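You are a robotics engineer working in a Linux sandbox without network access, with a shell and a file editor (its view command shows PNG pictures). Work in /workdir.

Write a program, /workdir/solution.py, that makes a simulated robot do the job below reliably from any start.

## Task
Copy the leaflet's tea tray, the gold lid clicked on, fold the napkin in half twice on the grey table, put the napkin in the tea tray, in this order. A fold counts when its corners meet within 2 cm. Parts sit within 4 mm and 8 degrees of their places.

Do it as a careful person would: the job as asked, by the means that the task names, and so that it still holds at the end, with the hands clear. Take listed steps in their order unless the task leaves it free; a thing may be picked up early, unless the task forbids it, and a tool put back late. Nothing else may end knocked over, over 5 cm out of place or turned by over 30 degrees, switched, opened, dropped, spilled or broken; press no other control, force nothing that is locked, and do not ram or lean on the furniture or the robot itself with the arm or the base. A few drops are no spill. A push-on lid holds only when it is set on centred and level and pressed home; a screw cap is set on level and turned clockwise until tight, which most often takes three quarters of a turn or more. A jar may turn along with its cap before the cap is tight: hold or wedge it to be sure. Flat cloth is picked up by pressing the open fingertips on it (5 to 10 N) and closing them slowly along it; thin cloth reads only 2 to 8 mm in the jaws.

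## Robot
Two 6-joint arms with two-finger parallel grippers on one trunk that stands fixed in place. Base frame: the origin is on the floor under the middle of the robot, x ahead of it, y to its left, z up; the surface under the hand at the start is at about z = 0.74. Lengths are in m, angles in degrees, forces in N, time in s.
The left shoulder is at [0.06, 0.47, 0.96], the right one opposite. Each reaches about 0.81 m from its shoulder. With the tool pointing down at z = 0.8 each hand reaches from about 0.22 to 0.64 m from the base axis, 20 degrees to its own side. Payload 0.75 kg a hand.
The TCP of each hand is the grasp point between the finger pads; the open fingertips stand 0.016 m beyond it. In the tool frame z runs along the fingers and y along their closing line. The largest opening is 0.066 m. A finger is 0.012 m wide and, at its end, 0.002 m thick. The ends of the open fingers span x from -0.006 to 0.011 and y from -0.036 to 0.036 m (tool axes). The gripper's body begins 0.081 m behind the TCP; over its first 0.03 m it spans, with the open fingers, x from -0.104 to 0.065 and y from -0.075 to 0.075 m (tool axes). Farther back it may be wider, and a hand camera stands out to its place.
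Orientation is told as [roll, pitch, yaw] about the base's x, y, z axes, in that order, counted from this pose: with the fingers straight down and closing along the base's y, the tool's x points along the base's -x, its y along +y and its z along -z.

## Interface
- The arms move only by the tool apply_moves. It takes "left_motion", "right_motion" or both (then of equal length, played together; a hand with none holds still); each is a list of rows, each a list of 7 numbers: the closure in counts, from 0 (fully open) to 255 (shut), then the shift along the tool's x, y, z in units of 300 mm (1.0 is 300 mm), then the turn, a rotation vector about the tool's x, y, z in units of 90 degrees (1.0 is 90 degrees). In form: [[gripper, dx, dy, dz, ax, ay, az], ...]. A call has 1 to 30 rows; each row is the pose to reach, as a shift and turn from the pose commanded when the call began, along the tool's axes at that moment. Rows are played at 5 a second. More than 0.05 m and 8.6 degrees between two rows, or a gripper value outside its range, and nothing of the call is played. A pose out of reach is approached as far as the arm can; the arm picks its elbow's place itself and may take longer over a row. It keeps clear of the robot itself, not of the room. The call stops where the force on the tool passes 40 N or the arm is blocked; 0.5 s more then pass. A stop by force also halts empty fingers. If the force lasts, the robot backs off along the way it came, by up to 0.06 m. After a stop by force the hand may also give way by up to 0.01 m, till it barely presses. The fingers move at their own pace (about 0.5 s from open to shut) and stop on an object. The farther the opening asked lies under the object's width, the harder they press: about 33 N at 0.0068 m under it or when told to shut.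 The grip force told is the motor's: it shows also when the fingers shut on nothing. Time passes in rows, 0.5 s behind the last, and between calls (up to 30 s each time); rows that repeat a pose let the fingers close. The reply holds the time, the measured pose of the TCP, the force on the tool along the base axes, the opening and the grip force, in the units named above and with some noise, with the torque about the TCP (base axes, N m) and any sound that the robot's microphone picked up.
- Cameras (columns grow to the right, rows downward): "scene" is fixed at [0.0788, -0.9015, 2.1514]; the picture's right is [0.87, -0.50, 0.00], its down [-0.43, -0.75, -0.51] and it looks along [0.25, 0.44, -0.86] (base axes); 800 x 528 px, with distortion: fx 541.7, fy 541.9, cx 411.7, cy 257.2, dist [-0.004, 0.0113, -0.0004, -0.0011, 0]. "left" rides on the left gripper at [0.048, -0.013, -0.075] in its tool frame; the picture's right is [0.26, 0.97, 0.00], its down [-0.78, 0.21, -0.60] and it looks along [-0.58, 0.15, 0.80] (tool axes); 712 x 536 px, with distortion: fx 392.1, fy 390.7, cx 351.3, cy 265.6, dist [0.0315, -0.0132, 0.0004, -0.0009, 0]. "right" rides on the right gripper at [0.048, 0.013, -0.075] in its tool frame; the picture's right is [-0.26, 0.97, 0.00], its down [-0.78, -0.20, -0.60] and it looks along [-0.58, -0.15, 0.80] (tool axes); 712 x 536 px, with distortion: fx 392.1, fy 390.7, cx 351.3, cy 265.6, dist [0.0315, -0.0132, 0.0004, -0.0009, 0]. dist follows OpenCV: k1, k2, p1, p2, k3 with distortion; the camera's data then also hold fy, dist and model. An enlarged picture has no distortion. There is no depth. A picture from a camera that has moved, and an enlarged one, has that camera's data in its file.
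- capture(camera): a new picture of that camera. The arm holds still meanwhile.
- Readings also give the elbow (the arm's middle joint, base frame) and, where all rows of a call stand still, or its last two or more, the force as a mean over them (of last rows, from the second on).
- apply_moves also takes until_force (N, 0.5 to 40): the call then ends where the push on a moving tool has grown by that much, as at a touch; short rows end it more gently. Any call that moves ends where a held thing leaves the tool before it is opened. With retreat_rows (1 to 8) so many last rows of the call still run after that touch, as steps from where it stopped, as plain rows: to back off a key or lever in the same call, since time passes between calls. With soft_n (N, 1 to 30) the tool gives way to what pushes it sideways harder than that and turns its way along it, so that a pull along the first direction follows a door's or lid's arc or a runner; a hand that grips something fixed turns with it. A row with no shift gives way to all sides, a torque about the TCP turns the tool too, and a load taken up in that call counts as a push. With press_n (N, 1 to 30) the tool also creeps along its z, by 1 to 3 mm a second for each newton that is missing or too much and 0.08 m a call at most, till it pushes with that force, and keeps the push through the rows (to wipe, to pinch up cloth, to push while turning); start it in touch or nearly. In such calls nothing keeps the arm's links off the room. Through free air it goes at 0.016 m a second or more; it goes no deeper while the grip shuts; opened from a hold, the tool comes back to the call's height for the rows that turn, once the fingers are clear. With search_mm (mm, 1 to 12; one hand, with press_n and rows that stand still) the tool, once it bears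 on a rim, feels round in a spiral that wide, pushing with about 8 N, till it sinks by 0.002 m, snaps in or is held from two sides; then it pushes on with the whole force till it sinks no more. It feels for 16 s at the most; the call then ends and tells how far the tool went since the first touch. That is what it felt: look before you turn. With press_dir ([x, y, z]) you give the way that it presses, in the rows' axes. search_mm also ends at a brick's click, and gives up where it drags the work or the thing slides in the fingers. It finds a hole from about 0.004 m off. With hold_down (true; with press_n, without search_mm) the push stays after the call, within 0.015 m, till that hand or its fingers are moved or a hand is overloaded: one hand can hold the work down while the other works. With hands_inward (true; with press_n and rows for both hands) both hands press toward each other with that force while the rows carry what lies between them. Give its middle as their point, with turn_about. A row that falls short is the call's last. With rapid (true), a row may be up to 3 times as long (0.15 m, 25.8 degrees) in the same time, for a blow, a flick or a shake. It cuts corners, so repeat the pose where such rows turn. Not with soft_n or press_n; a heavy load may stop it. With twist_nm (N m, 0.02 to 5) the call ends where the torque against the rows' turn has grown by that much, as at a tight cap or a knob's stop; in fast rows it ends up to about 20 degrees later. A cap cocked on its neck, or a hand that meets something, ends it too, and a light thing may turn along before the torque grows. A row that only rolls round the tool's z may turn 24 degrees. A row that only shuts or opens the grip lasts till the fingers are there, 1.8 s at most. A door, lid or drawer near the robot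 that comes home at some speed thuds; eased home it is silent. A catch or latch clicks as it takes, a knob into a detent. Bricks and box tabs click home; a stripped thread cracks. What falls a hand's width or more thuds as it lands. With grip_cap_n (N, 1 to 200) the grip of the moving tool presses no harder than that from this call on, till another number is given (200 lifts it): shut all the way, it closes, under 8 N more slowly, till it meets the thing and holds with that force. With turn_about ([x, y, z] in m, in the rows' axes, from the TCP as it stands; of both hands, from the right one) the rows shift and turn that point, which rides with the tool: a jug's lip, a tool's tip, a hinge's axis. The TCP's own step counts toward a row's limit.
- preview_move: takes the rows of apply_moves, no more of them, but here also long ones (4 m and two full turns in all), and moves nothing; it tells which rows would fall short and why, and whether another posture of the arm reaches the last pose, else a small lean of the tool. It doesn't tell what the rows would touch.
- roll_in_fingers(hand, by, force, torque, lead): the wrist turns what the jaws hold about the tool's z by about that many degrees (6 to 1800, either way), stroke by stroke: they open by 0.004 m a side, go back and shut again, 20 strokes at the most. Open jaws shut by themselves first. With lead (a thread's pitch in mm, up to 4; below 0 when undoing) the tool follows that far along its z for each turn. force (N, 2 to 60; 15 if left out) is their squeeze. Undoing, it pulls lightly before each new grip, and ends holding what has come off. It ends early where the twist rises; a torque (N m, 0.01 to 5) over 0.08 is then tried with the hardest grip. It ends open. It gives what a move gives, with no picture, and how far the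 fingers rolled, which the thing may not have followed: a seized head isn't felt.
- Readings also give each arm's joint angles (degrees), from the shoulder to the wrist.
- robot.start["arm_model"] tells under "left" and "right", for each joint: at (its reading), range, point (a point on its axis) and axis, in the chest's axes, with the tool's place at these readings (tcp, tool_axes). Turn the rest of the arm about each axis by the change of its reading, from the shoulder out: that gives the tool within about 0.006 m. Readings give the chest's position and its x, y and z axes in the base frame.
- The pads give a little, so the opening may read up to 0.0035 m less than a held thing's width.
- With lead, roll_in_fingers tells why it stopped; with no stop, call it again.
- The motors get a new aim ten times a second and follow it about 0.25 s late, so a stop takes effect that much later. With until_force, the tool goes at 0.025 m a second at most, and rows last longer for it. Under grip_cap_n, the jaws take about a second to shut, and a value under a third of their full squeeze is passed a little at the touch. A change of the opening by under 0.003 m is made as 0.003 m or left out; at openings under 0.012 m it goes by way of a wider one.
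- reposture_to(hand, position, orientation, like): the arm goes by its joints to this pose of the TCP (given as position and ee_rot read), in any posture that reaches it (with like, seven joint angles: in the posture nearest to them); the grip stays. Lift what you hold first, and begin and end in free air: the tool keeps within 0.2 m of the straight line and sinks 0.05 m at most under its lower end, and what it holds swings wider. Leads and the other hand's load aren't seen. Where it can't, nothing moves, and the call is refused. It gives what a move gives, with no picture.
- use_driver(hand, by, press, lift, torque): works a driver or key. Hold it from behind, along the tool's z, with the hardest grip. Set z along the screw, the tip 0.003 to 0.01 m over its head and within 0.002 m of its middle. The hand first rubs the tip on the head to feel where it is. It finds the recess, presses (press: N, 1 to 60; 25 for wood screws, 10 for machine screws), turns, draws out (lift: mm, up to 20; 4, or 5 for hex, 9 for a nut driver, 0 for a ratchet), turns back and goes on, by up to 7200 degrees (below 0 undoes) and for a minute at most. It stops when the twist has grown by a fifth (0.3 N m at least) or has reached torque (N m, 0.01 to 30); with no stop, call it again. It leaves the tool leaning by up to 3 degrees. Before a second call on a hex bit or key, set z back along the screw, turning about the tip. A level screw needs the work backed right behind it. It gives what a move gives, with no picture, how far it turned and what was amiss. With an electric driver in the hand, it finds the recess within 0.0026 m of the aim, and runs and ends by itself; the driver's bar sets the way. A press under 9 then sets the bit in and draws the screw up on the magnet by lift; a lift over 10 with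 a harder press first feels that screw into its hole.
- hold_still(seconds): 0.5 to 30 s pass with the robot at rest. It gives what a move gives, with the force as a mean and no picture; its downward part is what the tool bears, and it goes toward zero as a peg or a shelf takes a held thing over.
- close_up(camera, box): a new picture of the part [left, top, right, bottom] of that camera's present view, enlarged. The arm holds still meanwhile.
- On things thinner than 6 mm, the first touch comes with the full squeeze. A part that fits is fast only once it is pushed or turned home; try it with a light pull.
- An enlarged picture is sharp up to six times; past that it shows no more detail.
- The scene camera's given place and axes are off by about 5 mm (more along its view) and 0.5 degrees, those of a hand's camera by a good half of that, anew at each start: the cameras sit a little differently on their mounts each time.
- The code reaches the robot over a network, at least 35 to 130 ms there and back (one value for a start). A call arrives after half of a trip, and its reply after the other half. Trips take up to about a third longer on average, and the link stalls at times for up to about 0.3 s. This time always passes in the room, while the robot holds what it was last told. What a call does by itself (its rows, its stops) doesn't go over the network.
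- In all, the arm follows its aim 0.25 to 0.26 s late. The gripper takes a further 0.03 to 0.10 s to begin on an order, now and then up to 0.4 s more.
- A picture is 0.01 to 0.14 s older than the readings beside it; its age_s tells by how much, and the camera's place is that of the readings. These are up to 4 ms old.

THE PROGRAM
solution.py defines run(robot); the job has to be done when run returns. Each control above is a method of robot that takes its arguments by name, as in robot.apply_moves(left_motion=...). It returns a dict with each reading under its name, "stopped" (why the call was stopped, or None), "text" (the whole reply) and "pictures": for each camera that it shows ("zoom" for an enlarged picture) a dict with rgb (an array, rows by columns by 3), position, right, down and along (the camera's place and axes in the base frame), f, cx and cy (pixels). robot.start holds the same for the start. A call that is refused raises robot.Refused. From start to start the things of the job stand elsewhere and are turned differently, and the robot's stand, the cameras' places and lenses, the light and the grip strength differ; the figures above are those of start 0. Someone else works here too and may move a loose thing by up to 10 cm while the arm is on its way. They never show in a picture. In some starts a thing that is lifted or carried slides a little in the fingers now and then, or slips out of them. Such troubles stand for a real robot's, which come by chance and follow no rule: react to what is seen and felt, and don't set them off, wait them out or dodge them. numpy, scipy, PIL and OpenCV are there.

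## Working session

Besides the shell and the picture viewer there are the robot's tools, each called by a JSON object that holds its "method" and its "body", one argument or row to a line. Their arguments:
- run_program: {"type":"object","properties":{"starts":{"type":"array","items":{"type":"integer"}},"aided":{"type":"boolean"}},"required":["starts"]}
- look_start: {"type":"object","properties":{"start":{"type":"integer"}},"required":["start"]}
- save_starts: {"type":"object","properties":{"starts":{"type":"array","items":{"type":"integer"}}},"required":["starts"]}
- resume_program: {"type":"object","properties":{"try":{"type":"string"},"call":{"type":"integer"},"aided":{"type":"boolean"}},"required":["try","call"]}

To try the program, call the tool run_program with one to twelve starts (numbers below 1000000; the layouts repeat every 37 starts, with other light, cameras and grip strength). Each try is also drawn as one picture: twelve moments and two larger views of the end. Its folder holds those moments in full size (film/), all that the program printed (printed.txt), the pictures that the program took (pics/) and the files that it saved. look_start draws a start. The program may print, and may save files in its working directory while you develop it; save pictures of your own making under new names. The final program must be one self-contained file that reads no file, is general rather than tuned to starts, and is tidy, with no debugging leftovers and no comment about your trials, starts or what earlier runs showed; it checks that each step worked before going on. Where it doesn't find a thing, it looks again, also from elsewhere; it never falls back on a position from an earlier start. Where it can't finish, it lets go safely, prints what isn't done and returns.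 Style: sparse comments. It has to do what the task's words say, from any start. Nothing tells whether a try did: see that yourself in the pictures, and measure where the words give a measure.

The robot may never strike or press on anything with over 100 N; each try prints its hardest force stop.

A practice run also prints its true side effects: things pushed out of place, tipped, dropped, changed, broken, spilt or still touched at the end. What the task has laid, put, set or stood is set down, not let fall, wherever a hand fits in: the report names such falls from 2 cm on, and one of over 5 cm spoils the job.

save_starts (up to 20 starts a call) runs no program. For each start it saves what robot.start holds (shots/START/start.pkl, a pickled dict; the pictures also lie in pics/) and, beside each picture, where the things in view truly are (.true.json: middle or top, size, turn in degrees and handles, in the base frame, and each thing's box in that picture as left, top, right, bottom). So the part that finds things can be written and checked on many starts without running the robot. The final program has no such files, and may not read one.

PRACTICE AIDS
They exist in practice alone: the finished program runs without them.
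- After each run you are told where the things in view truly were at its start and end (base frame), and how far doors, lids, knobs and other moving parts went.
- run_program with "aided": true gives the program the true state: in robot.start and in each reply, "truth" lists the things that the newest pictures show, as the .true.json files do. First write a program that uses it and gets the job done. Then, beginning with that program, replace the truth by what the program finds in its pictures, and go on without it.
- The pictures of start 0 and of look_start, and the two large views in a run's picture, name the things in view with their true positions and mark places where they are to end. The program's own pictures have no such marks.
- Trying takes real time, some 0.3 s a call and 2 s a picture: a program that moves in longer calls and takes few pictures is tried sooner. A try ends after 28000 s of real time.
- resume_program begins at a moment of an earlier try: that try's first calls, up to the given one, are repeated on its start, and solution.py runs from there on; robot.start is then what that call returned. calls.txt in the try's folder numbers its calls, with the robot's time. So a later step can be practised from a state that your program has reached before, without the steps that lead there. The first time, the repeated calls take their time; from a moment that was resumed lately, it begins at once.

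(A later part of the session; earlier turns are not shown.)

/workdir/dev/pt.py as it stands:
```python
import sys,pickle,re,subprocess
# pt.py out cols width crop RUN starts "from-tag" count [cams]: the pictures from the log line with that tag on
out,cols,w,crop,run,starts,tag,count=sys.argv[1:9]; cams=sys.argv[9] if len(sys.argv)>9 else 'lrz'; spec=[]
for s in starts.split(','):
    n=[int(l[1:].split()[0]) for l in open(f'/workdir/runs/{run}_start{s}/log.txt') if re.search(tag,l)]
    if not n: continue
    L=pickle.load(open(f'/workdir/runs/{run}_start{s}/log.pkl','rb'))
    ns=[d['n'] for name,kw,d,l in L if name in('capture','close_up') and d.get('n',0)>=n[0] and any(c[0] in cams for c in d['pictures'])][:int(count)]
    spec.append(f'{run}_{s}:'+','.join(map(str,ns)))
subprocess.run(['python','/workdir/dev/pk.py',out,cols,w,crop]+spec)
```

```bash
cd /workdir; cat src/a_kin.py src/c_arm.py
```

```text
import cv2
import numpy as np
from scipy.optimize import least_squares
from scipy.spatial.transform import Rotation

UP = np.array([0.0, 0.0, 1.0])
DOWN_AXES = np.diag([-1.0, 1.0, -1.0])
SHOULDER = {"left": np.array([0.06, 0.47, 0.96]), "right": np.array([0.06, -0.47, 0.96])}
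UPPER_ARM, FOREARM, HAND = np.array([0.0595, 0.0, 0.3]), 0.3, 0.2
JOINT_LOW = np.radians([-170, -100, 14, -170, 8, -170])
JOINT_HIGH = np.radians([170, 68, 172, 170, 122, 170])
REACH, FULL_OPENING = 0.598, 0.066
BIAS_SPREAD = 0.03
STIFFNESS = np.array([216.0, 216, 216, 72, 72, 72])
PINCH = np.array([0.0035, 0.0, 0.015])


class Trouble(Exception):
    """A step did not work."""


def norm(v):
    return np.linalg.norm(v, axis=-1)


def unit(v):
    return v / (norm(v)[..., None] + 1e-12)


def at(xy, z):
    return np.array([xy[0], xy[1], z])


def cross(a, b):
    return a[..., 0] * b[..., 1] - a[..., 1] * b[..., 0]


def compose(outer, inner):
    return outer[0] + outer[1] @ inner[0], outer[1] @ inner[1]


def relative(frame, pose):
    return frame[1].T @ (pose[0] - frame[0]), frame[1].T @ pose[1]


def swing(a, b):
    """The shortest turn that takes direction a to b."""
    normal = np.cross(a, b)
    return turn(unit(normal if norm(normal) > 1e-9 else np.array([1.0, 0, 0])) * np.arctan2(norm(normal), a @ b))


def axes_about(axis):
    return swing(UP, axis)


def turn(vector):
    return cv2.Rodrigues(np.asarray(vector, float))[0]


def turn_vector(matrix):
    return Rotation.from_matrix(matrix).as_rotvec()


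def about_y(a):
    return turn([0, a, 0])


def about_z(a):
    return turn([0, 0, a])


def hand_axes(heading, lean=0.0, spin=0.0):
    """Tool axes with the fingers leaning from straight down toward the heading (degrees)."""
    a, b, c = np.radians([heading, lean, spin])
    return about_z(a) @ about_y(-b) @ about_z(c) @ DOWN_AXES


def forward(side, q):
    upper = about_z(q[0]) @ about_y(q[1])
    fore = upper @ about_y(q[2])
    axes = fore @ about_z(q[3]) @ about_y(q[4]) @ about_z(q[5])
    return SHOULDER[side] + upper @ UPPER_ARM + FOREARM * fore[:, 2] + HAND * axes[:, 2], axes


def joint_axes(side, q):
    """A point on each joint's axis, and the axes."""
    frames = [about_z(q[0])]
    for about, angle in zip((about_y, about_y, about_z, about_y, about_z), q[1:]):
        frames.append(frames[-1] @ about(angle))
    elbow = SHOULDER[side] + frames[1] @ UPPER_ARM
    wrist = elbow + FOREARM * frames[2][:, 2]
    return np.array([SHOULDER[side]] * 2 + [elbow] * 2 + [wrist] * 2), np.array([f[:, i] for f, i in zip(frames, (2, 1, 1, 2, 1, 2))])


def inverse(side, place, axes):
    wrist = place - HAND * axes[:, 2] - SHOULDER[side]
    span, upper, crook = norm(wrist), norm(UPPER_ARM), np.arctan2(UPPER_ARM[0], UPPER_ARM[2])
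    rise = np.arccos(np.clip((upper ** 2 + span ** 2 - FOREARM ** 2) / (2 * upper * span), -1, 1))
    bend = np.arccos(np.clip((span ** 2 - upper ** 2 - FOREARM ** 2) / (2 * upper * FOREARM), -1, 1))
    q = [np.arctan2(wrist[1], wrist[0]), np.arctan2(norm(wrist[:2]), wrist[2]) - rise - crook, bend + crook]
    m = (about_z(q[0]) @ about_y(q[1] + q[2])).T @ axes
    return np.array(q + [np.arctan2(m[1, 2], m[0, 2]), np.arccos(np.clip(m[2, 2], -1, 1)), np.arctan2(m[2, 1], -m[2, 0])])


def joint_slack(q):
    """How far each joint's aim lies from the joint under gravity, and the half width of its friction band."""
    upper, fore, hand = np.sin([q[1] + 0.196, q[1] + q[2], q[1] + q[2] + q[4]])
    shoulder = 0.92 * upper + 0.6 * fore + 0.14 * hand
    sag = [0, -shoulder, -0.6 * fore - 0.1 * hand, 0, -0.4 * hand, 0]
    band = [0.26, 0.1 + 0.57 * abs(shoulder), 0.52, 0.2, 0.2, 0.35]
    return np.radians(sag), np.radians(band)


def hand_points(opening):
    """Points on the outside of the fingers, the camera and the gripper's body, in the tool frame."""
    points = []
    for s in (0, 0.006, 0.012, 0.02, 0.03, 0.04, 0.052, 0.065, 0.08):
        for x in np.linspace(-0.0012 - 0.36 * s, 0.0086 + 0.205 * s, 3):
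            points += [(x, side * (opening / 2 + y), 0.015 - s) for side in (1, -1) for y in (0.1 * s, 0.0023 + 0.42 * s)]
    points += [(x, y, -0.07) for x in (0.035, 0.05, 0.065) for y in (-0.03, -0.01, 0.01, 0.03)]
    points += [(x, y, -0.081) for x in np.linspace(-0.104, 0.03, 7) for y in np.linspace(-0.075, 0.075, 7)]
    points += [(0.065, y, z) for y in np.linspace(-0.06, 0.06, 5) for z in (-0.081, -0.11, -0.14)]
    return np.array(points)


def body_points(kind):
    a, z = (g.ravel() for g in np.meshgrid(np.linspace(0, 2 * np.pi, 12, endpoint=False), np.linspace(0, kind.height, 4)))
    return np.c_[kind.radius * np.cos(a), kind.radius * np.sin(a), z]


class Arm:
    """One arm, moved in calibrated coordinates, with its joints' sag and friction fed forward."""

    STILL = np.radians([0.025, 0.025, 0.035, 0.08, 0.08, 0.25])

    def __init__(self, robot, readings, side):
        self.robot, self.readings, self.side = robot, readings, side
        self.shoulder, self.outward = SHOULDER[side], 1 if side == "left" else -1
        s = self.outward
        sight = np.array([[0.256 * s, 0.967, 0], [-0.7755, 0.205 * s, -0.597], [-0.577, 0.153 * s, 0.802]]).T
        self.camera = np.array([0.048, -0.013 * s, -0.075]), turn(turn_vector(sight))
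        self.bias = np.zeros(6)
        self.greys, self.grey = [], np.array([145.0, 150.0, 150.0])
        self.grip, self.held = 0.0, None
        self.aim, self.synced = None, False
        self.guess_aim()
        camera, share = View(robot.start["pictures"][side], self).fit_camera()
        if share > 0.6:
            self.camera = camera
        self.first = View(robot.start["pictures"][side], self)
        self.room = cv2.distanceTransform(self.first.clear.astype(np.uint8), cv2.DIST_L2, 3)

    def read(self, name):
        return self.readings[f"{self.side}_{name}"]

    def joints(self):
        axes = Rotation.from_euler("xyz", self.read("ee_rot"), degrees=True).as_matrix() @ DOWN_AXES
        return inverse(self.side, np.array(self.read("position")), axes)

    def pose(self):
        return forward(self.side, self.joints() + self.bias)

    def bearing(self, place):
        return np.degrees(np.arctan2(place[1] - self.shoulder[1], place[0] - self.shoulder[0]))

    def span(self, place, axes):
        return norm(place - HAND * axes[:, 2] - self.shoulder)

    def reaches(self, place, axes, margin=0.0):
        if self.span(place, axes) > REACH - margin:
            return False
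        q = inverse(self.side, place, axes)
        return bool(np.all(q > JOINT_LOW + 8 * margin) and np.all(q < JOINT_HIGH - 8 * margin))

    def drawn_in(self, place, axes):
        """The pose, pulled toward the shoulder if it is out of reach."""
        inward = at(unit((self.shoulder - place + HAND * axes[:, 2])[:2]), 0)
        for _ in range(300):
            if self.span(place, axes) < REACH - 0.001 and inverse(self.side, place, axes)[1] < JOINT_HIGH[1]:
                break
            place = place + 0.001 * inward
        return place, axes

    def tilted(self, tips, axes, toward, margin=0.004):
        """The fingertips' pose, tilted toward a direction as little as the reach needs."""
        pivot = np.cross(UP, at(toward, 0))
        turned = (turn(pivot * np.radians(angle)) @ axes for angle in sorted(range(-60, 61), key=abs))
        return tips, next((t for t in turned if self.reaches(tips - t @ PINCH, t, margin)), axes)

    def margins(self, pose, points):
        """How far the points would show from the picture's border and the open fingers, at their own distance."""
        eye, axes = compose(pose, self.camera)
        local = (points - eye) @ axes
        spots = local[:, :2] / np.maximum(local[:, 2:], 0.01) * self.first.f + self.first.centre
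        columns, rows = np.clip(spots, 0, np.array(self.room.shape[::-1]) - 1).astype(int).T
        return self.room[rows, columns] * norm(local) / self.first.f

    def note(self, reply):
        if "out of reach" in reply["text"]:
            reply["stopped"] = reply["stopped"] or "a pose was out of reach"
        self.readings.update(reply)
        return reply

    def look(self):
        view = View(self.robot.capture(camera=self.side)["pictures"][self.side], self)
        view.note_grey()
        return view

    def guess_aim(self):
        q = self.joints()
        self.aim, self.synced = q + joint_slack(q)[0], False

    def resync(self):
        """Makes the commanded pose known again; only in free air."""
        if self.synced:
            return
        self.guess_aim()
        place, axes = forward(self.side, self.aim)
        angles = Rotation.from_matrix(axes @ DOWN_AXES).as_euler("xyz", degrees=True)
        try:
            self.note(self.robot.reposture_to(hand=self.side, position=place.tolist(), orientation=angles.tolist(),
                                              like=self.read("joint angles")))
            self.synced = True
        except self.robot.Refused:
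            pass

    def line(self, stops, step=0.036, start=None):
        """Poses along straight lines through the stops, one a row, slowing down at each stop."""
        place, axes = start or self.pose()
        poses = []
        for i, (goal, goal_axes) in enumerate(stops):
            rotation = turn_vector(goal_axes @ axes.T)
            count = int(np.ceil(max(norm(goal - place) / step, np.degrees(norm(rotation)) / 6.5) + 1e-6))
            shares = np.arange(1, count + 1) / count
            if norm(goal - place) / count > (0.004 if i == len(stops) - 1 else 0.016):
                shares = np.r_[0.35 / count, shares[:-1], 1 - 0.4 / count, 1 - 0.1 / count, 1]
            poses += [self.drawn_in(place + s * (goal - place), turn(s * rotation) @ axes) for s in shares]
            place, axes = goal, goal_axes
        return poses

    def aims_for(self, poses, trim=False):
        q = self.joints()
        sag, band = joint_slack(q)
        lead = self.aim - q - sag
        excess = (lead - np.clip(lead, -band, band)) * trim
        aims, anchor, lead = [], q, np.zeros(6)
        for place, axes in poses:
            goal = inverse(self.side, place, axes) - self.bias
            moving = abs(goal - anchor) > self.STILL
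            lead = np.where(moving, np.sign(goal - anchor), lead)
            anchor = np.where(moving, goal, anchor)
            sag, band = joint_slack(goal)
            aims.append(goal + sag + band * lead + excess * (excess * lead > 0))
        return aims

    def row_for(self, aim):
        shift, axes = relative(forward(self.side, self.aim), forward(self.side, aim))
        return [self.grip, *(shift / 0.3).tolist(), *(turn_vector(axes) / (np.pi / 2)).tolist()]

    def move(self, *stops, step=0.036, **options):
        return play({self: self.aims_for(self.line(stops, step))}, **options)

    def settle(self, place, axes, within=0.0007, tries=4):
        for _ in range(tries):
            if norm(self.pose()[0] - place) < within and norm(turn_vector(axes @ self.pose()[1].T)) < 0.012:
                break
            play({self: self.aims_for(self.line([(place, axes)], 0.012), trim=True)})

    def pressing_aim(self, force):
        """The aim at which the fingertips press straight down from where they are, driven by the shoulder alone."""
        q = self.joints()
        points, pivots = joint_axes(self.side, q + self.bias)
        sag, band = joint_slack(q)
        return q + sag - force * np.cross(pivots, self.tips() - points)[:, 2] / STIFFNESS + band * [0, 1, 0, 0, 0, 0]

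    def tips(self):
        place, axes = self.pose()
        return place + axes @ PINCH

    def relax(self):
        """Stops pressing on whatever the hand touches."""
        q = self.joints()
        return play({self: [q + joint_slack(q)[0]]})

    def open_to(self, opening):
        self.grip = float(np.clip(255 * (1 - opening / FULL_OPENING), 0, 255))

    def set_opening(self, opening, **options):
        self.open_to(opening)
        return play({self: [self.aim]}, **options)

    def feel(self, rows, **options):
        """Plays rows under force control, after which the commanded pose is no longer known."""
        reply = self.note(self.robot.apply_moves(**{f"{self.side}_motion": rows}, **options))
        self.guess_aim()
        return reply


def play(plans, **options):
    """Plays joint aims, a row each, for one arm or both."""
    arms = list(plans)
    steps = [np.array([arm.aim for arm in arms])]
    for i in range(max(len(aims) for aims in plans.values())):
        last, aims = steps[-1], np.array([plans[arm][min(i, len(plans[arm]) - 1)] for arm in arms])
        for count in range(1 + int(abs(aims - last).max() / 0.3), 99):
            between = np.linspace(last, aims, count + 1)
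            changes = [relative(forward(arm.side, a[k]), forward(arm.side, b[k])) for k, arm in enumerate(arms) for a, b in zip(between, between[1:])]
            if all(norm(shift) < 0.047 and norm(turn_vector(axes)) < 0.14 for shift, axes in changes):
                break
        steps += list(between[1:])
    for begin in range(1, len(steps), 30):
        reply = send({arm: [aims[i] for aims in steps[begin:begin + 30]] for i, arm in enumerate(arms)}, **options)
        if reply["stopped"]:
            break
    return reply


def send(plans, openings=None, **options):
    """One call with the joint aims as they are, and with an opening for each row if these are given."""
    rows = {f"{arm.side}_motion": [] for arm in plans}
    for arm, aims in plans.items():
        for i, aim in enumerate(aims):
            if openings is not None:
                arm.open_to(openings[i])
            rows[f"{arm.side}_motion"].append(arm.row_for(aim))
    reply = arm.note(arm.robot.apply_moves(**rows, **options))
    for arm, aims in plans.items():
        arm.aim = aims[-1]
        if reply["stopped"]:
            arm.guess_aim()
    return reply


def glide(stops, step):
    """Takes the fingertips of one hand, or of both in step, through stops: {arm: (fingertips, axes)}."""
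    now = {arm: (arm.tips(), arm.pose()[1]) for arm in stops[0]}
    poses = {arm: [] for arm in now}
    for stop in stops:
        turns = {arm: turn_vector(stop[arm][1] @ now[arm][1].T) for arm in now}
        count = 1 + int(max(max(norm(stop[arm][0] - now[arm][0]) / step, np.degrees(norm(turns[arm])) / 4) for arm in now))
        shares = np.arange(1, count + 1) / count
        if stop is stops[-1]:
            shares = np.r_[shares[:-1], 1 - 0.4 / count, 1 - 0.1 / count, 1]
        for arm, (tips, axes) in now.items():
            for share in shares:
                turned = turn(share * turns[arm]) @ axes
                poses[arm].append(arm.drawn_in(tips + share * (stop[arm][0] - tips) - turned @ PINCH, turned))
        now = stop
    return play({arm: arm.aims_for(poses[arm]) for arm in poses})


def press(forces):
    """Presses the fingertips straight down where they touch."""
    aims = {arm: arm.pressing_aim(force) for arm, force in forces.items()}
    return play({arm: [*np.linspace(arm.aim, aim, 4)[1:], aim] for arm, aim in aims.items()})
```

```bash
cd /workdir; cat src/d_job.py
```

```text
PARTS_AREA = (0.2, 0.0), (0.84, 0.66)


def clearance(points, things):
    """The least distance from points to the things, taken as cylinders."""
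    least = 1.0
    for thing in things:
        offsets = points - thing.place
        z = offsets @ thing.axis
        out = np.sqrt(np.maximum((offsets ** 2).sum(-1) - z ** 2, 0)) - thing.kind.radius
        up = np.maximum(z - thing.kind.height, -z)
        least = min(least, np.where((out > 0) & (up > 0), np.hypot(out, up), np.maximum(out, up)).min())
    return least


class Held:
    """A part in the fingers, with its pose in the tool frame."""

    def __init__(self, kind, local):
        self.kind, self.local = kind, local

    def seen_from(self, tool):
        fit = Fit(*compose(tool, self.local))
        fit.kind = self.kind
        return fit

    def tool_for(self, place, axis, axes):
        """The tool's pose, as near the given axes as can be, that stands the part on a place."""
        axes = swing(axes @ self.local[1][:, 2], axis) @ axes
        return place - axes @ self.local[0], axes


class Bench:
    """The two arms and what they know of the table."""

    def __init__(self, robot):
        readings = dict(robot.start)
        self.left, self.right = self.arms = [Arm(robot, readings, side) for side in ("left", "right")]
        self.tray = Thing(None)
        self.loose, self.placed, self.landmarks = [], [], [self.tray]

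    def calibrate(self):
        calibrate(self.arms, self.landmarks)

    def doubt(self, arm):
        """How far the tilt of the arm's camera may be off."""
        count = sum(1 if thing.kind else 3 for thing in self.landmarks for look in thing.looks if look[0] is arm)
        return 0.05 if count < 8 else 0.02

    def obstacles(self, but=None):
        return [thing for thing in self.loose + self.placed if thing is not but]

    def free(self, pose):
        """Whether the open hand at that pose keeps off the things, the tray and the robot's own body."""
        points = pose[0] + hand_points(FULL_OPENING) @ pose[1].T
        over_tray = np.all(abs((points - self.tray.place) @ self.tray.axes[:, :2]) < TRAY_HALF + 0.01, 1)
        return clearance(points, self.obstacles()) > 0.01 and np.all(points[over_tray, 2] > TABLE_Z + TRAY_HEIGHT + 0.01) and points[:, 0].min() > 0.165

    def route(self, arm, goal, margin=0.014):
        """The lowest way to a pose, up, across and down, that keeps the hand and its load off everything."""
        start, points = arm.pose(), hand_points(FULL_OPENING if arm.held is None else arm.read("opening"))
        if arm.held:
            points = np.vstack([points, arm.held.local[0] + body_points(arm.held.kind) @ arm.held.local[1].T])
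        across = np.cross(unit(at(goal[0] - start[0], 0)), UP)
        middle = turn(turn_vector(goal[1] @ start[1].T) / 2) @ start[1]
        for lift in np.arange(0, 0.2, 0.015):
            for aside in (0, 0.05, -0.05, 0.1, -0.1):
                lows = [TABLE_Z + TRAY_HEIGHT * (p[1] < -0.1) + 0.012 - (points @ axes.T)[:, 2].min() + lift for p, axes in (start, goal)]
                ends = [(at(p, max(p[2], *lows)), axes) for p, axes in (start, goal)]
                stops = [ends[0]] + [((ends[0][0] + ends[1][0]) / 2 + aside * across, middle)] * bool(aside) + [ends[1]]
                poses = arm.line(stops[1:], 0.02, stops[0])
                if all(arm.reaches(*pose) and pose[0][0] > 0.23 for pose in poses):
                    if clearance(np.vstack([p + points @ axes.T for p, axes in poses[1:-1] or poses]), self.obstacles()) > margin:
                        return stops[int(norm(ends[0][0] - start[0]) < 0.002):] + [goal] * bool(norm(ends[1][0] - goal[0]) > 1e-6)
        return None

    def travel(self, arm, goal):
        stops = self.route(arm, goal) or self.route(arm, goal, 0.002)
        if stops is None:
            stops = [(at(arm.pose()[0], max(arm.pose()[0][2], 0.95)), arm.pose()[1]), self.rest_pose(arm, 0.97),
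                     (at(goal[0], max(goal[0][2], 0.95)), goal[1]), goal]
        reply = arm.move(*stops)
        self.check_hold(arm)
        if reply["stopped"]:
            raise Trouble(f"the {arm.side} arm was stopped on its way: {reply['stopped']}")

    def check_hold(self, arm):
        if arm.held and arm.read("opening") < arm.held.kind.width * 0.6 - 0.004:
            name, arm.held = arm.held.kind.name, None
            raise Trouble(f"the {name} slipped out")

    @staticmethod
    def rest_pose(arm, z=0.95):
        return np.array([0.42, 0.33 * arm.outward, z]), hand_axes(-20 * arm.outward)

    def park(self, arm):
        if arm.pose()[0][1] * arm.outward < 0.25:
            self.travel(arm, self.rest_pose(arm))

    @staticmethod
    def view_pose(arm, point, distance, swivel=0):
        """A pose from which the point shows clear of the fingers, from as straight above as the arm can."""
        ray = unit(np.array([0.002, 0, 0.06]) - arm.camera[0])
        for lean in range(-18, 50, 4):
            axes = hand_axes(arm.bearing(point) + swivel, lean)
            place = point - axes @ (arm.camera[0] + distance * ray)
            if arm.reaches(place, axes, 0.01) and place[0] > 0.24:
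                return place, axes
        return None

    def notice(self, view, low, high):
        """Enters the loose parts that a picture shows within an area."""
        doubt = self.doubt(view.arm)
        wanted = list(PARTS)
        for thing in self.placed + [view.arm.held] * bool(view.arm.held):
            wanted.remove(thing.kind)
        seen = []
        for fit in view.find_parts(dict.fromkeys(wanted), low, high, doubt, self.placed):
            if any(norm((fit.place - thing.place)[:2]) < 0.035 for thing in self.placed):
                continue
            same = [thing for thing in self.loose if thing.kind is fit.kind and thing not in seen]
            same.sort(key=lambda thing: norm((thing.place - fit.place)[:2]))
            known = same and any(look[0] is view.arm for look in same[0].looks)
            if same and norm((same[0].place - fit.place)[:2]) < (0.004 + 1.6 * doubt * norm(fit.place - view.eye) + 0.015 * (not known)):
                thing = same[0]
            else:
                if same and len(same) + sum(thing.kind is fit.kind for thing in seen) >= wanted.count(fit.kind):
                    self.loose.remove(same[0])
                thing = Thing(fit.kind)
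                self.loose.append(thing)
                self.landmarks.append(thing)
            thing.seen(view, fit)
            seen.append(thing)
        self.calibrate()
        return seen

    def search(self, arm, low, high, found, distance=0.36):
        """Looks over an area, from the pose that shows most that is unseen, till found() or all is seen."""
        cells = np.array([(x, y, TABLE_Z + 0.02) for x in np.arange(low[0], high[0], 0.025) for y in np.arange(low[1], high[1], 0.025)])
        need = np.ones(len(cells))
        poses = [self.view_pose(arm, cell, distance, swivel) for cell in cells[::11] for swivel in (-35, 0, 35)]
        poses = [pose for pose in poses if pose]
        steep = [unit(compose(pose, arm.camera)[0] - cells)[:, 2] for pose in poses]
        shown = [(arm.margins(pose, cells) > 0.03) * np.clip(3 * sine - 1.6, 0, 0.9) for pose, sine in zip(poses, steep)]
        for _ in range(10):
            if found() or not poses:
                break
            gains = np.array(shown) @ need
            best = int(np.argmax(gains))
            if gains[best] < 4:
                break
            need *= 1 - shown.pop(best)
            self.travel(arm, poses.pop(best))
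            self.notice(arm.look(), low, high)
        return found()

    def find_tray(self):
        arm = self.right
        for point in ((0.45, -0.38), (0.5, -0.28), (0.5, -0.5), (0.38, -0.2), (0.58, -0.4)):
            self.travel(arm, self.view_pose(arm, at(point, TABLE_Z), 0.38))
            view = arm.look()
            fit = view.find_tray(self.doubt(arm))
            if fit and fit.share > 0.6 and fit.count > 200:
                self.tray.seen(view, fit)
                self.calibrate()
                break
        else:
            raise Trouble("the tray was not found")
        for offset, distance, swivel in (((0.08, -0.06), 0.22, -30), ((0.08, 0.09), 0.2, 25)):
            pose = self.view_pose(arm, self.tray.place + self.tray.axes @ at(offset, TRAY_HEIGHT), distance, swivel)
            if pose:
                self.travel(arm, pose)
                self.see_tray(arm.look(), 2)

    def see_tray(self, view, slack=1.0):
        things = self.obstacles() + ([view.arm.held.seen_from(view.tool)] if view.arm.held else [])
        mark = self.tray.axes.T @ (view.tool[0] - self.tray.place) * [1, 1, 0]

        def edges(place, axes, eye):
            return tray_edges(place - axes @ mark, axes, eye)

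        spread = np.array([0.003, 0.003, 0.002, 0.008, 0.008, 0.01]) * slack
        fit = view.fit(edges, self.tray.place + self.tray.axes @ mark, self.tray.axes, spread, things, TRAY_TINT)
        fit.place = fit.place - fit.axes @ mark
        if fit.share < 0.45 or fit.count < 30:
            return None
        if fit.count > 100:
            self.tray.seen(view, fit)
            self.calibrate()
        return fit

    @staticmethod
    def grasp_pose(kind, place, heading, lean):
        axes = hand_axes(heading, lean)
        return place + max(kind.grasp, 0.003 + 0.006 * abs(np.sin(np.radians(lean)))) * UP - axes @ PINCH, axes

    def grasp_costs(self, arm, kind, place, lean, opening, things):
        """For each heading at which the hand can hold the part at that place: (cost, heading)."""
        points, costs = hand_points(opening), []
        for swivel in range(-120, 121, 10):
            tool, axes = self.grasp_pose(kind, place, arm.bearing(place) + swivel, lean)
            if arm.reaches(tool, axes, 0.008) and arm.reaches(tool + 0.04 * UP, axes, 0.004):
                hand = tool + points @ axes.T
                room = clearance(np.vstack([hand, hand + 0.025 * UP, hand - 0.03 * axes[:, 2]]), things)
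                if room > 0.001 and hand[points[:, 2] < 0, 2].min() > TABLE_Z + 0.008:
                    tight = max(0.016 - room, 0) / 0.003
                    straight = max(0.45 - inverse(arm.side, tool, axes)[4], 0) / 0.1
                    stretch = max(arm.span(tool, axes) - 0.57, 0) / 0.015
                    costs.append((tight ** 2 + straight ** 2 + stretch ** 2 + (swivel / 60) ** 2, arm.bearing(place) + swivel))
        return costs

    def plan(self, arm, thing, goals):
        """The lean and headings with which the arm takes the part and sets it on one of the goals (place, cost)."""
        kind, things, best = thing.kind, self.obstacles(thing), None
        for lean in (0, 5, 10, 15, 20, 25, 30, 35, 40, 45, 50):
            if best and best[0] < (lean / 14) ** 2:
                break
            takes = self.grasp_costs(arm, kind, thing.place, lean, min(kind.width + 0.02, FULL_OPENING), things)
            for place, cost in goals if takes else ():
                near = [other for other in things if norm((other.place - place)[:2]) > 0.01]
                for put, heading in self.grasp_costs(arm, kind, place, lean, kind.width + 0.006, near):
                    total = (lean / 14) ** 2 + min(takes)[0] + cost + put
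                    if best is None or total < best[0]:
                        best = total, lean, min(takes)[1], place, heading
        return best and best[1:]

    def spots(self, arm, thing):
        """Free places between the arms where a part can wait for the other hand, with their costs."""
        other, spots = self.arms[arm is self.left], []
        for x in (0.36, 0.39, 0.42, 0.46):
            for y in (-0.06, -0.03, 0.0, 0.03):
                place = np.array([x, y, TABLE_Z])
                room = clearance(place[None] + 0.005 * UP, self.obstacles(thing))
                inside = self.napkin_depth(place)
                if room > 0.07 and abs(inside) > 0.035:
                    stretch = max(norm((place - other.shoulder)[:2]) - 0.55, 0) / 0.025
                    spots.append((place + 0.0015 * (inside > 0) * UP, stretch ** 2 + max(0.13 - room, 0) * 30))
        return spots

    def napkin_depth(self, place):
        corners = self.napkin
        return min(cross(unit(b - a), place[:2] - a) for a, b in zip(corners, np.roll(corners, -1, 0)))

    def see_held(self, view, slack=1.0):
        held = view.arm.held
        guess = held.seen_from(view.tool)
        fit = view.fit_part(held.kind, guess.place, guess.axis, np.array([0.002, 0.002, 0.002, 0.04, 0.04, 0]) * slack)
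        if fit.share < 0.5 and slack < 2:
            return self.see_held(view, 3)
        if fit.share > 0.4:
            held.local = relative(view.tool, (fit.place, fit.axes))
        LOG(f"   held {held.kind.name} share {fit.share:.2f} n {fit.count} at {np.round(held.local[0] * 1000, 1)} tilt {np.round(np.degrees(fit.axis[:2]), 1)}")
        return fit.share > 0.4

    def take(self, arm, thing, goals):
        """Picks the part up, and returns the goal and the hand's axes for setting it down."""
        kind = thing.kind
        arm.open_to(FULL_OPENING)
        for _ in range(4):
            plan = self.plan(arm, thing, goals)
            if not plan:
                raise Trouble(f"the {arm.side} hand cannot get at the {kind.name}")
            lean, heading, goal, goal_heading = plan
            tool, axes = self.grasp_pose(kind, thing.place, heading, lean)
            back = max(kind.height - kind.grasp + 0.022, 0.04)
            above = back * UP - 0.03 * at(axes[:, 2], 0) - 0.012 * axes[:, 0]
            self.travel(arm, arm.drawn_in(tool + above, axes))
            arm.resync()
            view = arm.look()
            expected = thing.place
            seen = self.notice(view, expected[:2] - 0.13, expected[:2] + 0.13)
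            same = [other for other in seen if other.kind is kind and (other is thing or thing not in self.loose)]
            if not same:
                self.loose = [other for other in self.loose if other is not thing]
                raise Trouble(f"the {kind.name} is not where it was")
            thing = same[0]
            LOG(f"  take {kind.name} {arm.side} lean {lean} heading {heading:.0f} off {np.round((thing.last_seen()[0] - expected) * 1000, 1)}")
            if norm((thing.place - expected)[:2]) < 0.012:
                break
        else:
            raise Trouble(f"the {kind.name} does not stay put")
        place = thing.last_seen()[0]
        tool, axes = self.grasp_pose(kind, place, heading, lean)
        arm.open_to(kind.width + 0.02)
        over = tool + (kind.height - kind.grasp + 0.005) * UP
        arm.move((over, axes), step=0.015)
        arm.settle(over, axes, 0.0015, 2)
        arm.move((tool, axes), step=0.012)
        arm.settle(tool, axes, 0.0012, 2)
        LOG(f"   miss {np.round(axes.T @ (arm.pose()[0] - tool) * 1000, 1)}")
        local = relative(arm.pose(), (place, np.eye(3)))
        arm.set_opening(0)
        self.loose.remove(thing)
        LOG(f"   opening {arm.read('opening')} force {arm.read('finger_force')}")
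        if abs(arm.read("opening") + 0.0015 - kind.width) > 0.005:
            arm.set_opening(kind.width + 0.02)
            arm.move((tool + above, axes), step=0.015)
            raise Trouble(f"the grasp missed the {kind.name}")
        arm.held = Held(kind, (local[0] - [0, (local[0] + local[1][:, 2] * kind.grasp)[1], 0], local[1]))
        arm.move((tool + 0.015 * UP, axes), step=0.01)
        self.check_hold(arm)
        return goal, hand_axes(goal_heading, lean)

    def let_go(self, arm, extra):
        """Opens a little, and lifts the hand clear of the part."""
        kind, (place, axes) = arm.held.kind, arm.pose()
        arm.relax()
        arm.set_opening(kind.width + extra)
        arm.held = None
        arm.move((place + (kind.height - kind.grasp + 0.008) * UP, axes), step=0.012)
        arm.open_to(FULL_OPENING)
        arm.move((place + max(kind.height - kind.grasp + 0.03, 0.045) * UP - 0.03 * at(axes[:, 2], 0) - 0.012 * axes[:, 0], axes))
        arm.resync()

    def set_down(self, arm, place, axes):
        held = arm.held
        tool, axes = held.tool_for(place, UP, axes)
        self.travel(arm, (tool + 0.016 * UP, axes))
        self.see_held(arm.look())
        tool, axes = held.tool_for(place, UP, axes)
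        arm.move((tool + 0.006 * UP, axes), (tool - 0.005 * UP, axes), step=0.004)
        self.check_hold(arm)
        LOG(f"   set down {np.round((arm.pose()[0] - tool) * 1000, 1)} F {arm.read('wrist_force')}")
        thing = Thing(held.kind)
        thing.place = at(held.seen_from(arm.pose()).place, TABLE_Z)
        self.let_go(arm, 0.014)
        self.loose.append(thing)
        self.landmarks.append(thing)
        self.notice(arm.look(), place[:2] - 0.05, place[:2] + 0.05)

    def seat(self, arm, seat, drop, axes):
        """Sets the held part into its seat, given in the tray's frame, which it enters by drop."""
        held, tray = arm.held, (self.tray.place, self.tray.axes)
        tool, axes = held.tool_for(tray[0] + tray[1] @ seat, UP, axes)
        self.travel(arm, (tool + (drop + 0.014) * UP, axes))
        for gap in (0.005, 0.003, 0.003):
            view = arm.look()
            self.see_held(view)
            fit = self.see_tray(view)
            LOG(f"   tray {fit and (round(fit.share, 2), fit.count, np.round((fit.place + fit.axes @ seat - tray[0] - tray[1] @ seat) * 1000, 1))}")
            if fit:
                local = relative(view.tool, (fit.place, fit.axes))
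                tray = compose(arm.pose(), local)
            tool, axes = held.tool_for(tray[0] + tray[1] @ seat, UP, axes)
            miss = held.seen_from(arm.pose()).place - tray[0] - tray[1] @ seat
            LOG(f"   over seat {np.round(miss * 1000, 1)}")
            if gap < 0.005 and norm(miss[:2]) < 0.001:
                break
            arm.settle(tool + (drop + gap) * UP, axes, 0.0006)
            self.check_hold(arm)
        arm.move((tool - 0.004 * UP, axes), step=0.003)
        self.check_hold(arm)
        LOG(f"   seated {np.round((arm.pose()[0] - tool) * 1000, 1)} F {arm.read('wrist_force')}")
        if arm.pose()[0][2] - tool[2] > drop / 2:
            reply = arm.feel([[arm.grip] + [0] * 6] * 3, press_n=10, search_mm=4, press_dir=(axes.T @ -UP).tolist())
            LOG(f"   searched {np.round((arm.pose()[0] - tool) * 1000, 1)} {reply['stopped']} | {reply['text'][-300:]}")
        if held.kind is GOLD_LID:
            reply = arm.feel([[arm.grip] + [0] * 6] * 10, press_n=26, press_dir=(axes.T @ -UP).tolist())
            LOG(f"   pressed {np.round((arm.pose()[0] - tool) * 1000, 1)} {reply['stopped']} | {reply['text'][-300:]}")
        self.let_go(arm, 0.008)
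        thing = Thing(held.kind, TABLE_Z + seat[2])
        thing.place = self.tray.place + self.tray.axes @ seat
        self.placed.append(thing)
        view = arm.look()
        fit = view.fit_part(held.kind, tray[0] + tray[1] @ seat, UP, [0.002, 0.002, 0.003, 0.05, 0.05, 0], self.obstacles(thing) if held.kind in (CUP, POT, CADDY) else ())
        tray = self.see_tray(view)
        if tray:
            top = tray.axes.T @ (fit.place + fit.axes @ thing.mark - tray.place) - thing.mark
            LOG(f"   after share {fit.share:.2f} off {np.round((top - seat) * 1000, 1)} tilt {np.round(np.degrees(tray.axes.T @ fit.axis)[:2], 1)}")
            thing.seat = at(top, seat[2])
        else:
            thing.seat = seat
        return thing

    def install(self, kind, seat, drop):
        for _ in range(6):
            try:
                def found():
                    return [thing for thing in self.loose if thing.kind is kind]
                if not found() and not self.search(self.left, *PARTS_AREA, found):
                    raise Trouble(f"the {kind.name} was not found")
                thing = min(found(), key=lambda thing: thing.place[1])
                goals = [(self.tray.place + self.tray.axes @ seat, 0)]
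                if norm((thing.place - self.right.shoulder)[:2]) < 0.64 and self.plan(self.right, thing, goals):
                    self.park(self.left)
                    return self.seat(self.right, seat, drop, self.take(self.right, thing, goals)[1])
                self.park(self.right)
                self.set_down(self.left, *self.take(self.left, thing, self.spots(self.left, thing)))
            except Trouble as trouble:
                print(trouble)
        raise Trouble(f"the {kind.name} is not in its place")

    def lay_tray(self):
        floor = TRAY_HEIGHT - SOCKET_DEPTH
        cup = self.install(CUP, at(SOCKETS[0], floor), SOCKET_DEPTH)
        self.install(CUP, at(SOCKETS[1], floor), SOCKET_DEPTH)
        self.install(STRAINER, cup.seat + 0.028 * UP, 0.026)
        pot = self.install(POT, at(SOCKETS[2], floor), SOCKET_DEPTH)
        caddy = self.install(CADDY, at(SOCKETS[3], floor), SOCKET_DEPTH)
        self.install(POT_LID, pot.seat + 0.068 * UP, 0.007)
        self.install(GOLD_LID, caddy.seat + 0.056 * UP, 0.011)

    def begin(self):
        for arm in self.arms:
            arm.resync()
        self.find_tray()
        self.search(self.left, *PARTS_AREA, lambda: len(self.loose) == len(PARTS) and self.doubt(self.left) < 0.03)
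```

```bash
cd /workdir; python dev/pt.py dev/n076.jpg 6 330 - 040 12,49,123,160,197,234,308,382 "2 pinched" 3 r; ls runs/040_start12/pics | tail -30; cat runs/040_start12/calls.txt | tail -50
```

```text
24
026_right.json
026_right.png
053_right.json
053_right.png
057_left.json
057_left.png
061_right.json
061_right.png
068_right.json
068_right.png
071_right.json
071_right.png
074_right.json
074_right.png
078_right.json
078_right.png
087_right.json
087_right.png
094_right.json
094_right.png
097_right.json
097_right.png
100_right.json
100_right.png
102_right.json
102_right.png
105_right.json
105_right.png
110_zoom.json
110_zoom.png
37 76.8 s apply_moves
38 80.3 s apply_moves
39 84.0 s apply_moves
40 84.1 s capture
41 88.0 s apply_moves
42 91.7 s apply_moves
43 91.8 s capture
44 94.9 s apply_moves
45 99.6 s apply_moves
46 99.7 s capture
47 101.2 s apply_moves
48 102.0 s apply_moves
49 102.9 s apply_moves
50 104.3 s apply_moves
51 105.7 s apply_moves
52 105.8 s capture
53 114.7 s apply_moves
54 114.8 s capture
55 116.5 s apply_moves
56 120.6 s apply_moves
57 120.7 s capture
58 125.0 s apply_moves
59 127.2 s apply_moves
60 127.3 s capture
61 128.4 s apply_moves
62 130.6 s apply_moves
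63 132.6 s apply_moves
64 135.6 s apply_moves
65 138.7 s apply_moves
66 142.8 s apply_moves
67 143.0 s capture
68 147.6 s apply_moves
69 149.2 s apply_moves
70 150.0 s apply_moves
71 151.4 s apply_moves
72 152.9 s apply_moves
73 153.0 s capture
74 160.7 s apply_moves
75 160.8 s capture
76 162.4 s apply_moves
77 164.2 s apply_moves
78 164.4 s capture
79 168.0 s apply_moves
80 168.2 s capture
81 174.7 s apply_moves
82 174.8 s capture
83 180.5 s apply_moves
84 184.1 s apply_moves
85 186.2 s apply_moves
86 186.3 s close_up
```

View /workdir/dev/n076.jpg

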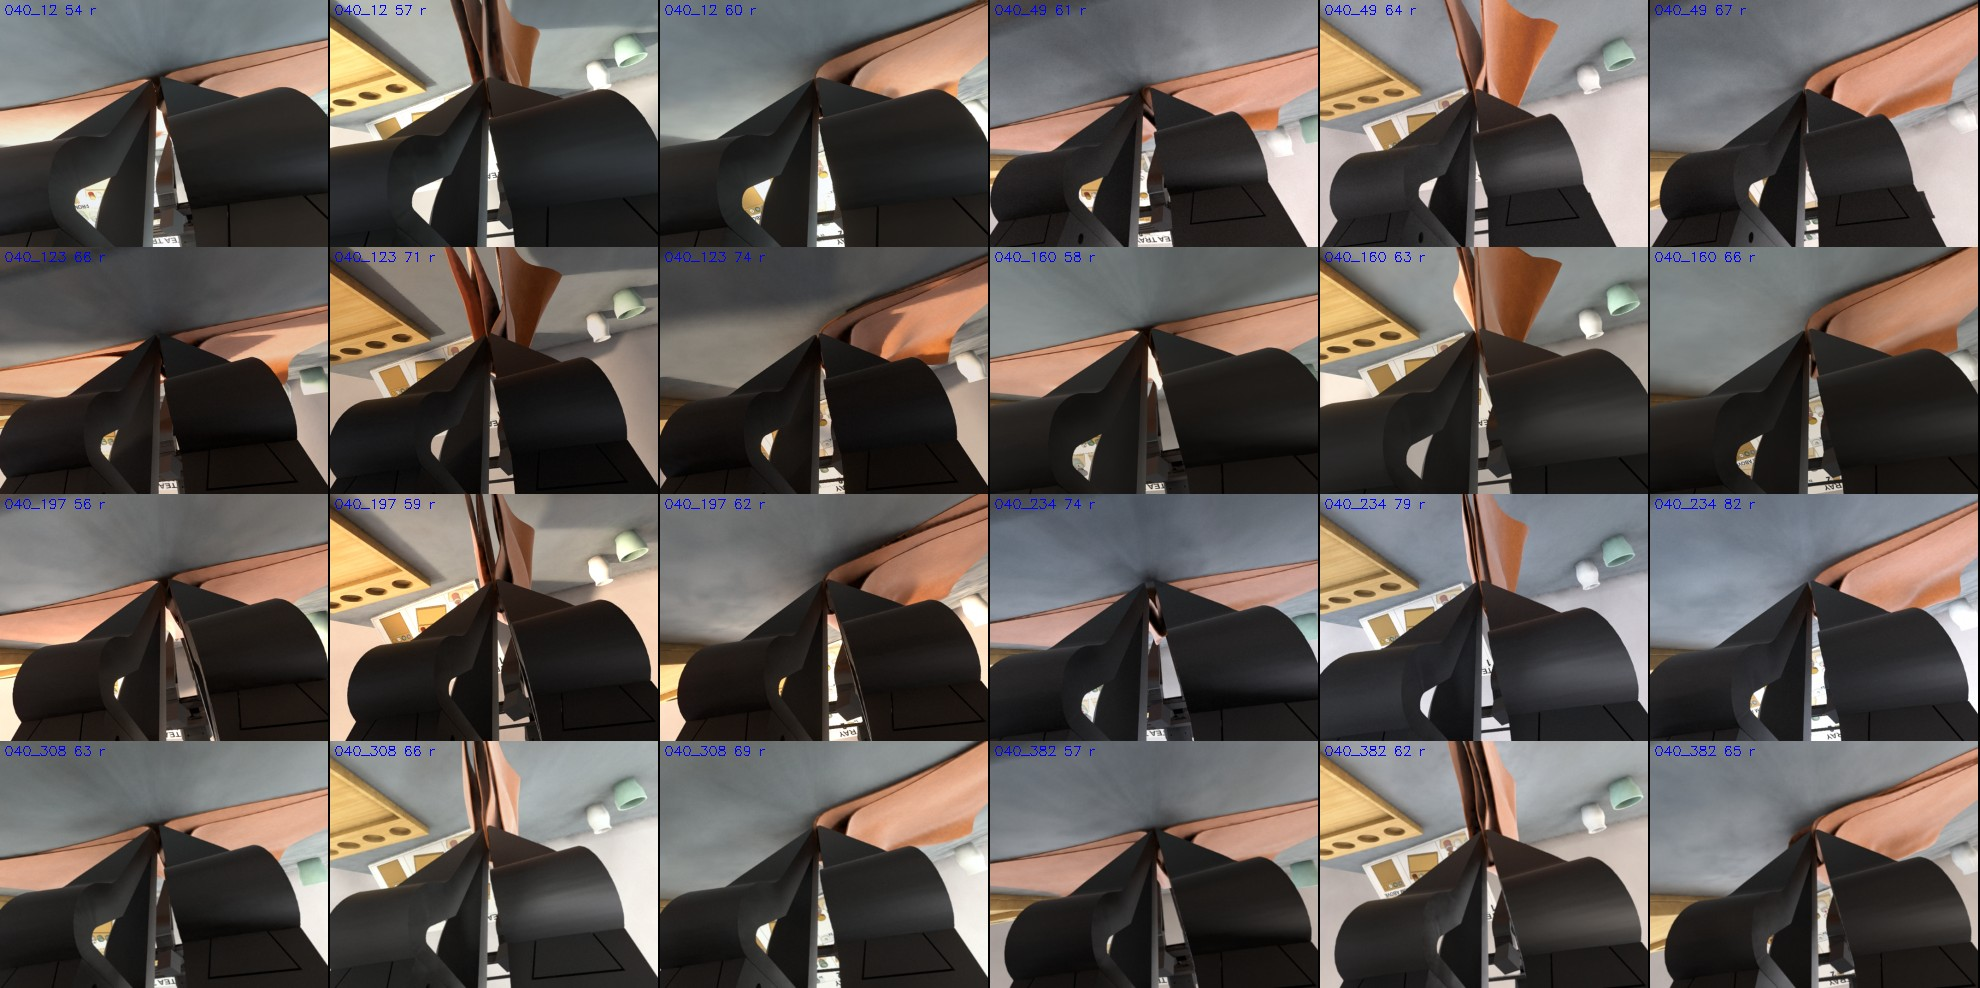

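```bash
cd /workdir; cat dev/lab.py; cat dev/rec.py; cat dev/pt.py; python dev/pt.py dev/n077.jpg 4 490 - 040 12,49,123,160,197,234,308,382,86,271,345 "FOLD 2" 1 r
```

```text
import pickle,json,glob,time,sys
import numpy as np, cv2
np.set_printoptions(precision=2,suppress=True,linewidth=200)
def LOG(*a): print(*a)
for f in sorted(glob.glob('/workdir/src/[a-e]_*.py')): exec(compile(open(f).read(),f,'exec'))
NAMES={'small tea cup':CUP,'honey pot':POT,'honey pot lid':POT_LID,'tea caddy':CADDY,'caddy lid':GOLD_LID,'tea strainer':STRAINER}
def load(run):
    L=pickle.load(open(run+'/log.pkl','rb'))
    for e in L:
        for p in (e[2].get('pictures') or {}).values():
            if isinstance(p['rgb'],bytes): p['rgb']=cv2.imdecode(np.frombuffer(p['rgb'],np.uint8),1)
    return L
def true_things(s):
    T={}
    for c in ('scene','right','left'):
        for t in json.load(open(f'/workdir/shots/{s%37}/pics/000_{c}.true.json'))['things']:
            T[(t['name'],tuple(t.get('centre',[0])) if 'cup' in t['name'] else 0)]=t
    return list(T.values())
def draw(v,pts,im=None,col=(0,0,255)):
    if im is None: im=np.ascontiguousarray(v.rgb[:,:,::-1].astype(np.uint8))
    for u in v.project(pts): cv2.circle(im,(int(u[0]*8),int(u[1]*8)),8,col,-1,cv2.LINE_AA,3)
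    return im
def sheet(ims,name,cols=3,w=600):
    ims=[cv2.resize(i,(w,int(w*ims[0].shape[0]/ims[0].shape[1])),interpolation=cv2.INTER_AREA) for i in ims]
    while len(ims)%cols: ims.append(ims[0]*0)
    cv2.imwrite(name,np.vstack([np.hstack(ims[i:i+cols]) for i in range(0,len(ims),cols)]),[1,88])
class FA:
    def __init__(s,side,entry):
        s.side=side; s.bias,s.camera,s.grey,_=entry[2]['arms'][side]; s.readings=entry[3]; s.greys=[]; s.held=None
    read=Arm.read; joints=Arm.joints; pose=Arm.pose; tips=Arm.tips
def view_at(L,n):
    e=[e for e in L if e[0]=='capture' and e[2]['n']==n][0]; side=e[1]['camera']; return View(e[2]['pictures'][side],FA(side,e))
def call_of(run,tag):
    import re
    return [int(l[1:].split()[0]) for l in open(run+'/log.txt') if re.search(tag,l)]


import pickle, traceback
def LOG(*a): print(*a)
class Recorder:
    def __init__(s,robot):
        s.r=robot; s.start=robot.start; s.Refused=robot.Refused; s.last=dict(robot.start); s.log=[]; s.truth=robot.start.get('truth'); s.n=0; s.bench=None
        s.add('start',{},robot.start)
    def add(s,name,kw,r):
        d=dict(r); d['pictures']={c:dict(p,rgb=cv2.imencode('.png',p['rgb'])[1].tobytes()) for c,p in (r.get('pictures') or {}).items()}
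        if s.bench: d['arms']={a.side:(a.bias.copy(),a.camera,a.grey,a.held and (a.held.kind.name,a.held.local)) for a in s.bench.arms}
        d['n']=s.n
        s.log.append((name,kw,d,{k:v for k,v in s.last.items() if k not in('pictures','text','truth','arm_model')}))
    def __getattr__(s,name):
        def f(**kw):
            s.n+=1
            r=getattr(s.r,name)(**kw); s.add(name,kw,r)
            if 'left_position' in r: s.last=r
            if r.get('truth'): s.truth=r['truth']
            if r.get('stopped'): LOG('   call',s.n,'STOPPED',r['stopped'])
            for x in r.get('text','').split('\n'):
                if 'out of reach' in x or 'leant' in x: LOG('   call',s.n,'SHORT',x)
            for k in r:
                if 'sound' in k or 'heard' in k: LOG('   call',s.n,k,r[k])
            return r
        return f
    def mark(s,tag,data): s.log.append(('mark',tag,{'data':data},{}))
    def save(s): pickle.dump(s.log,open('log.pkl','wb'))
def run(robot):
    global LOG
    rec=Recorder(robot); out=open('log.txt','w')
    def LOG(*a): print('[%d %.0f]'%(rec.n,rec.last['time']),*a,file=out,flush=True)
    try: main(rec)
    except Exception: LOG(traceback.format_exc()); print(traceback.format_exc()[-600:])
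    finally: rec.save()
import sys,pickle,re,subprocess
# pt.py out cols width crop RUN starts "from-tag" count [cams]: the pictures from the log line with that tag on
out,cols,w,crop,run,starts,tag,count=sys.argv[1:9]; cams=sys.argv[9] if len(sys.argv)>9 else 'lrz'; spec=[]
for s in starts.split(','):
    n=[int(l[1:].split()[0]) for l in open(f'/workdir/runs/{run}_start{s}/log.txt') if re.search(tag,l)]
    if not n: continue
    L=pickle.load(open(f'/workdir/runs/{run}_start{s}/log.pkl','rb'))
    ns=[d['n'] for name,kw,d,l in L if name in('capture','close_up') and d.get('n',0)>=n[0] and any(c[0] in cams for c in d['pictures'])][:int(count)]
    spec.append(f'{run}_{s}:'+','.join(map(str,ns)))
subprocess.run(['python','/workdir/dev/pk.py',out,cols,w,crop]+spec)
12
```

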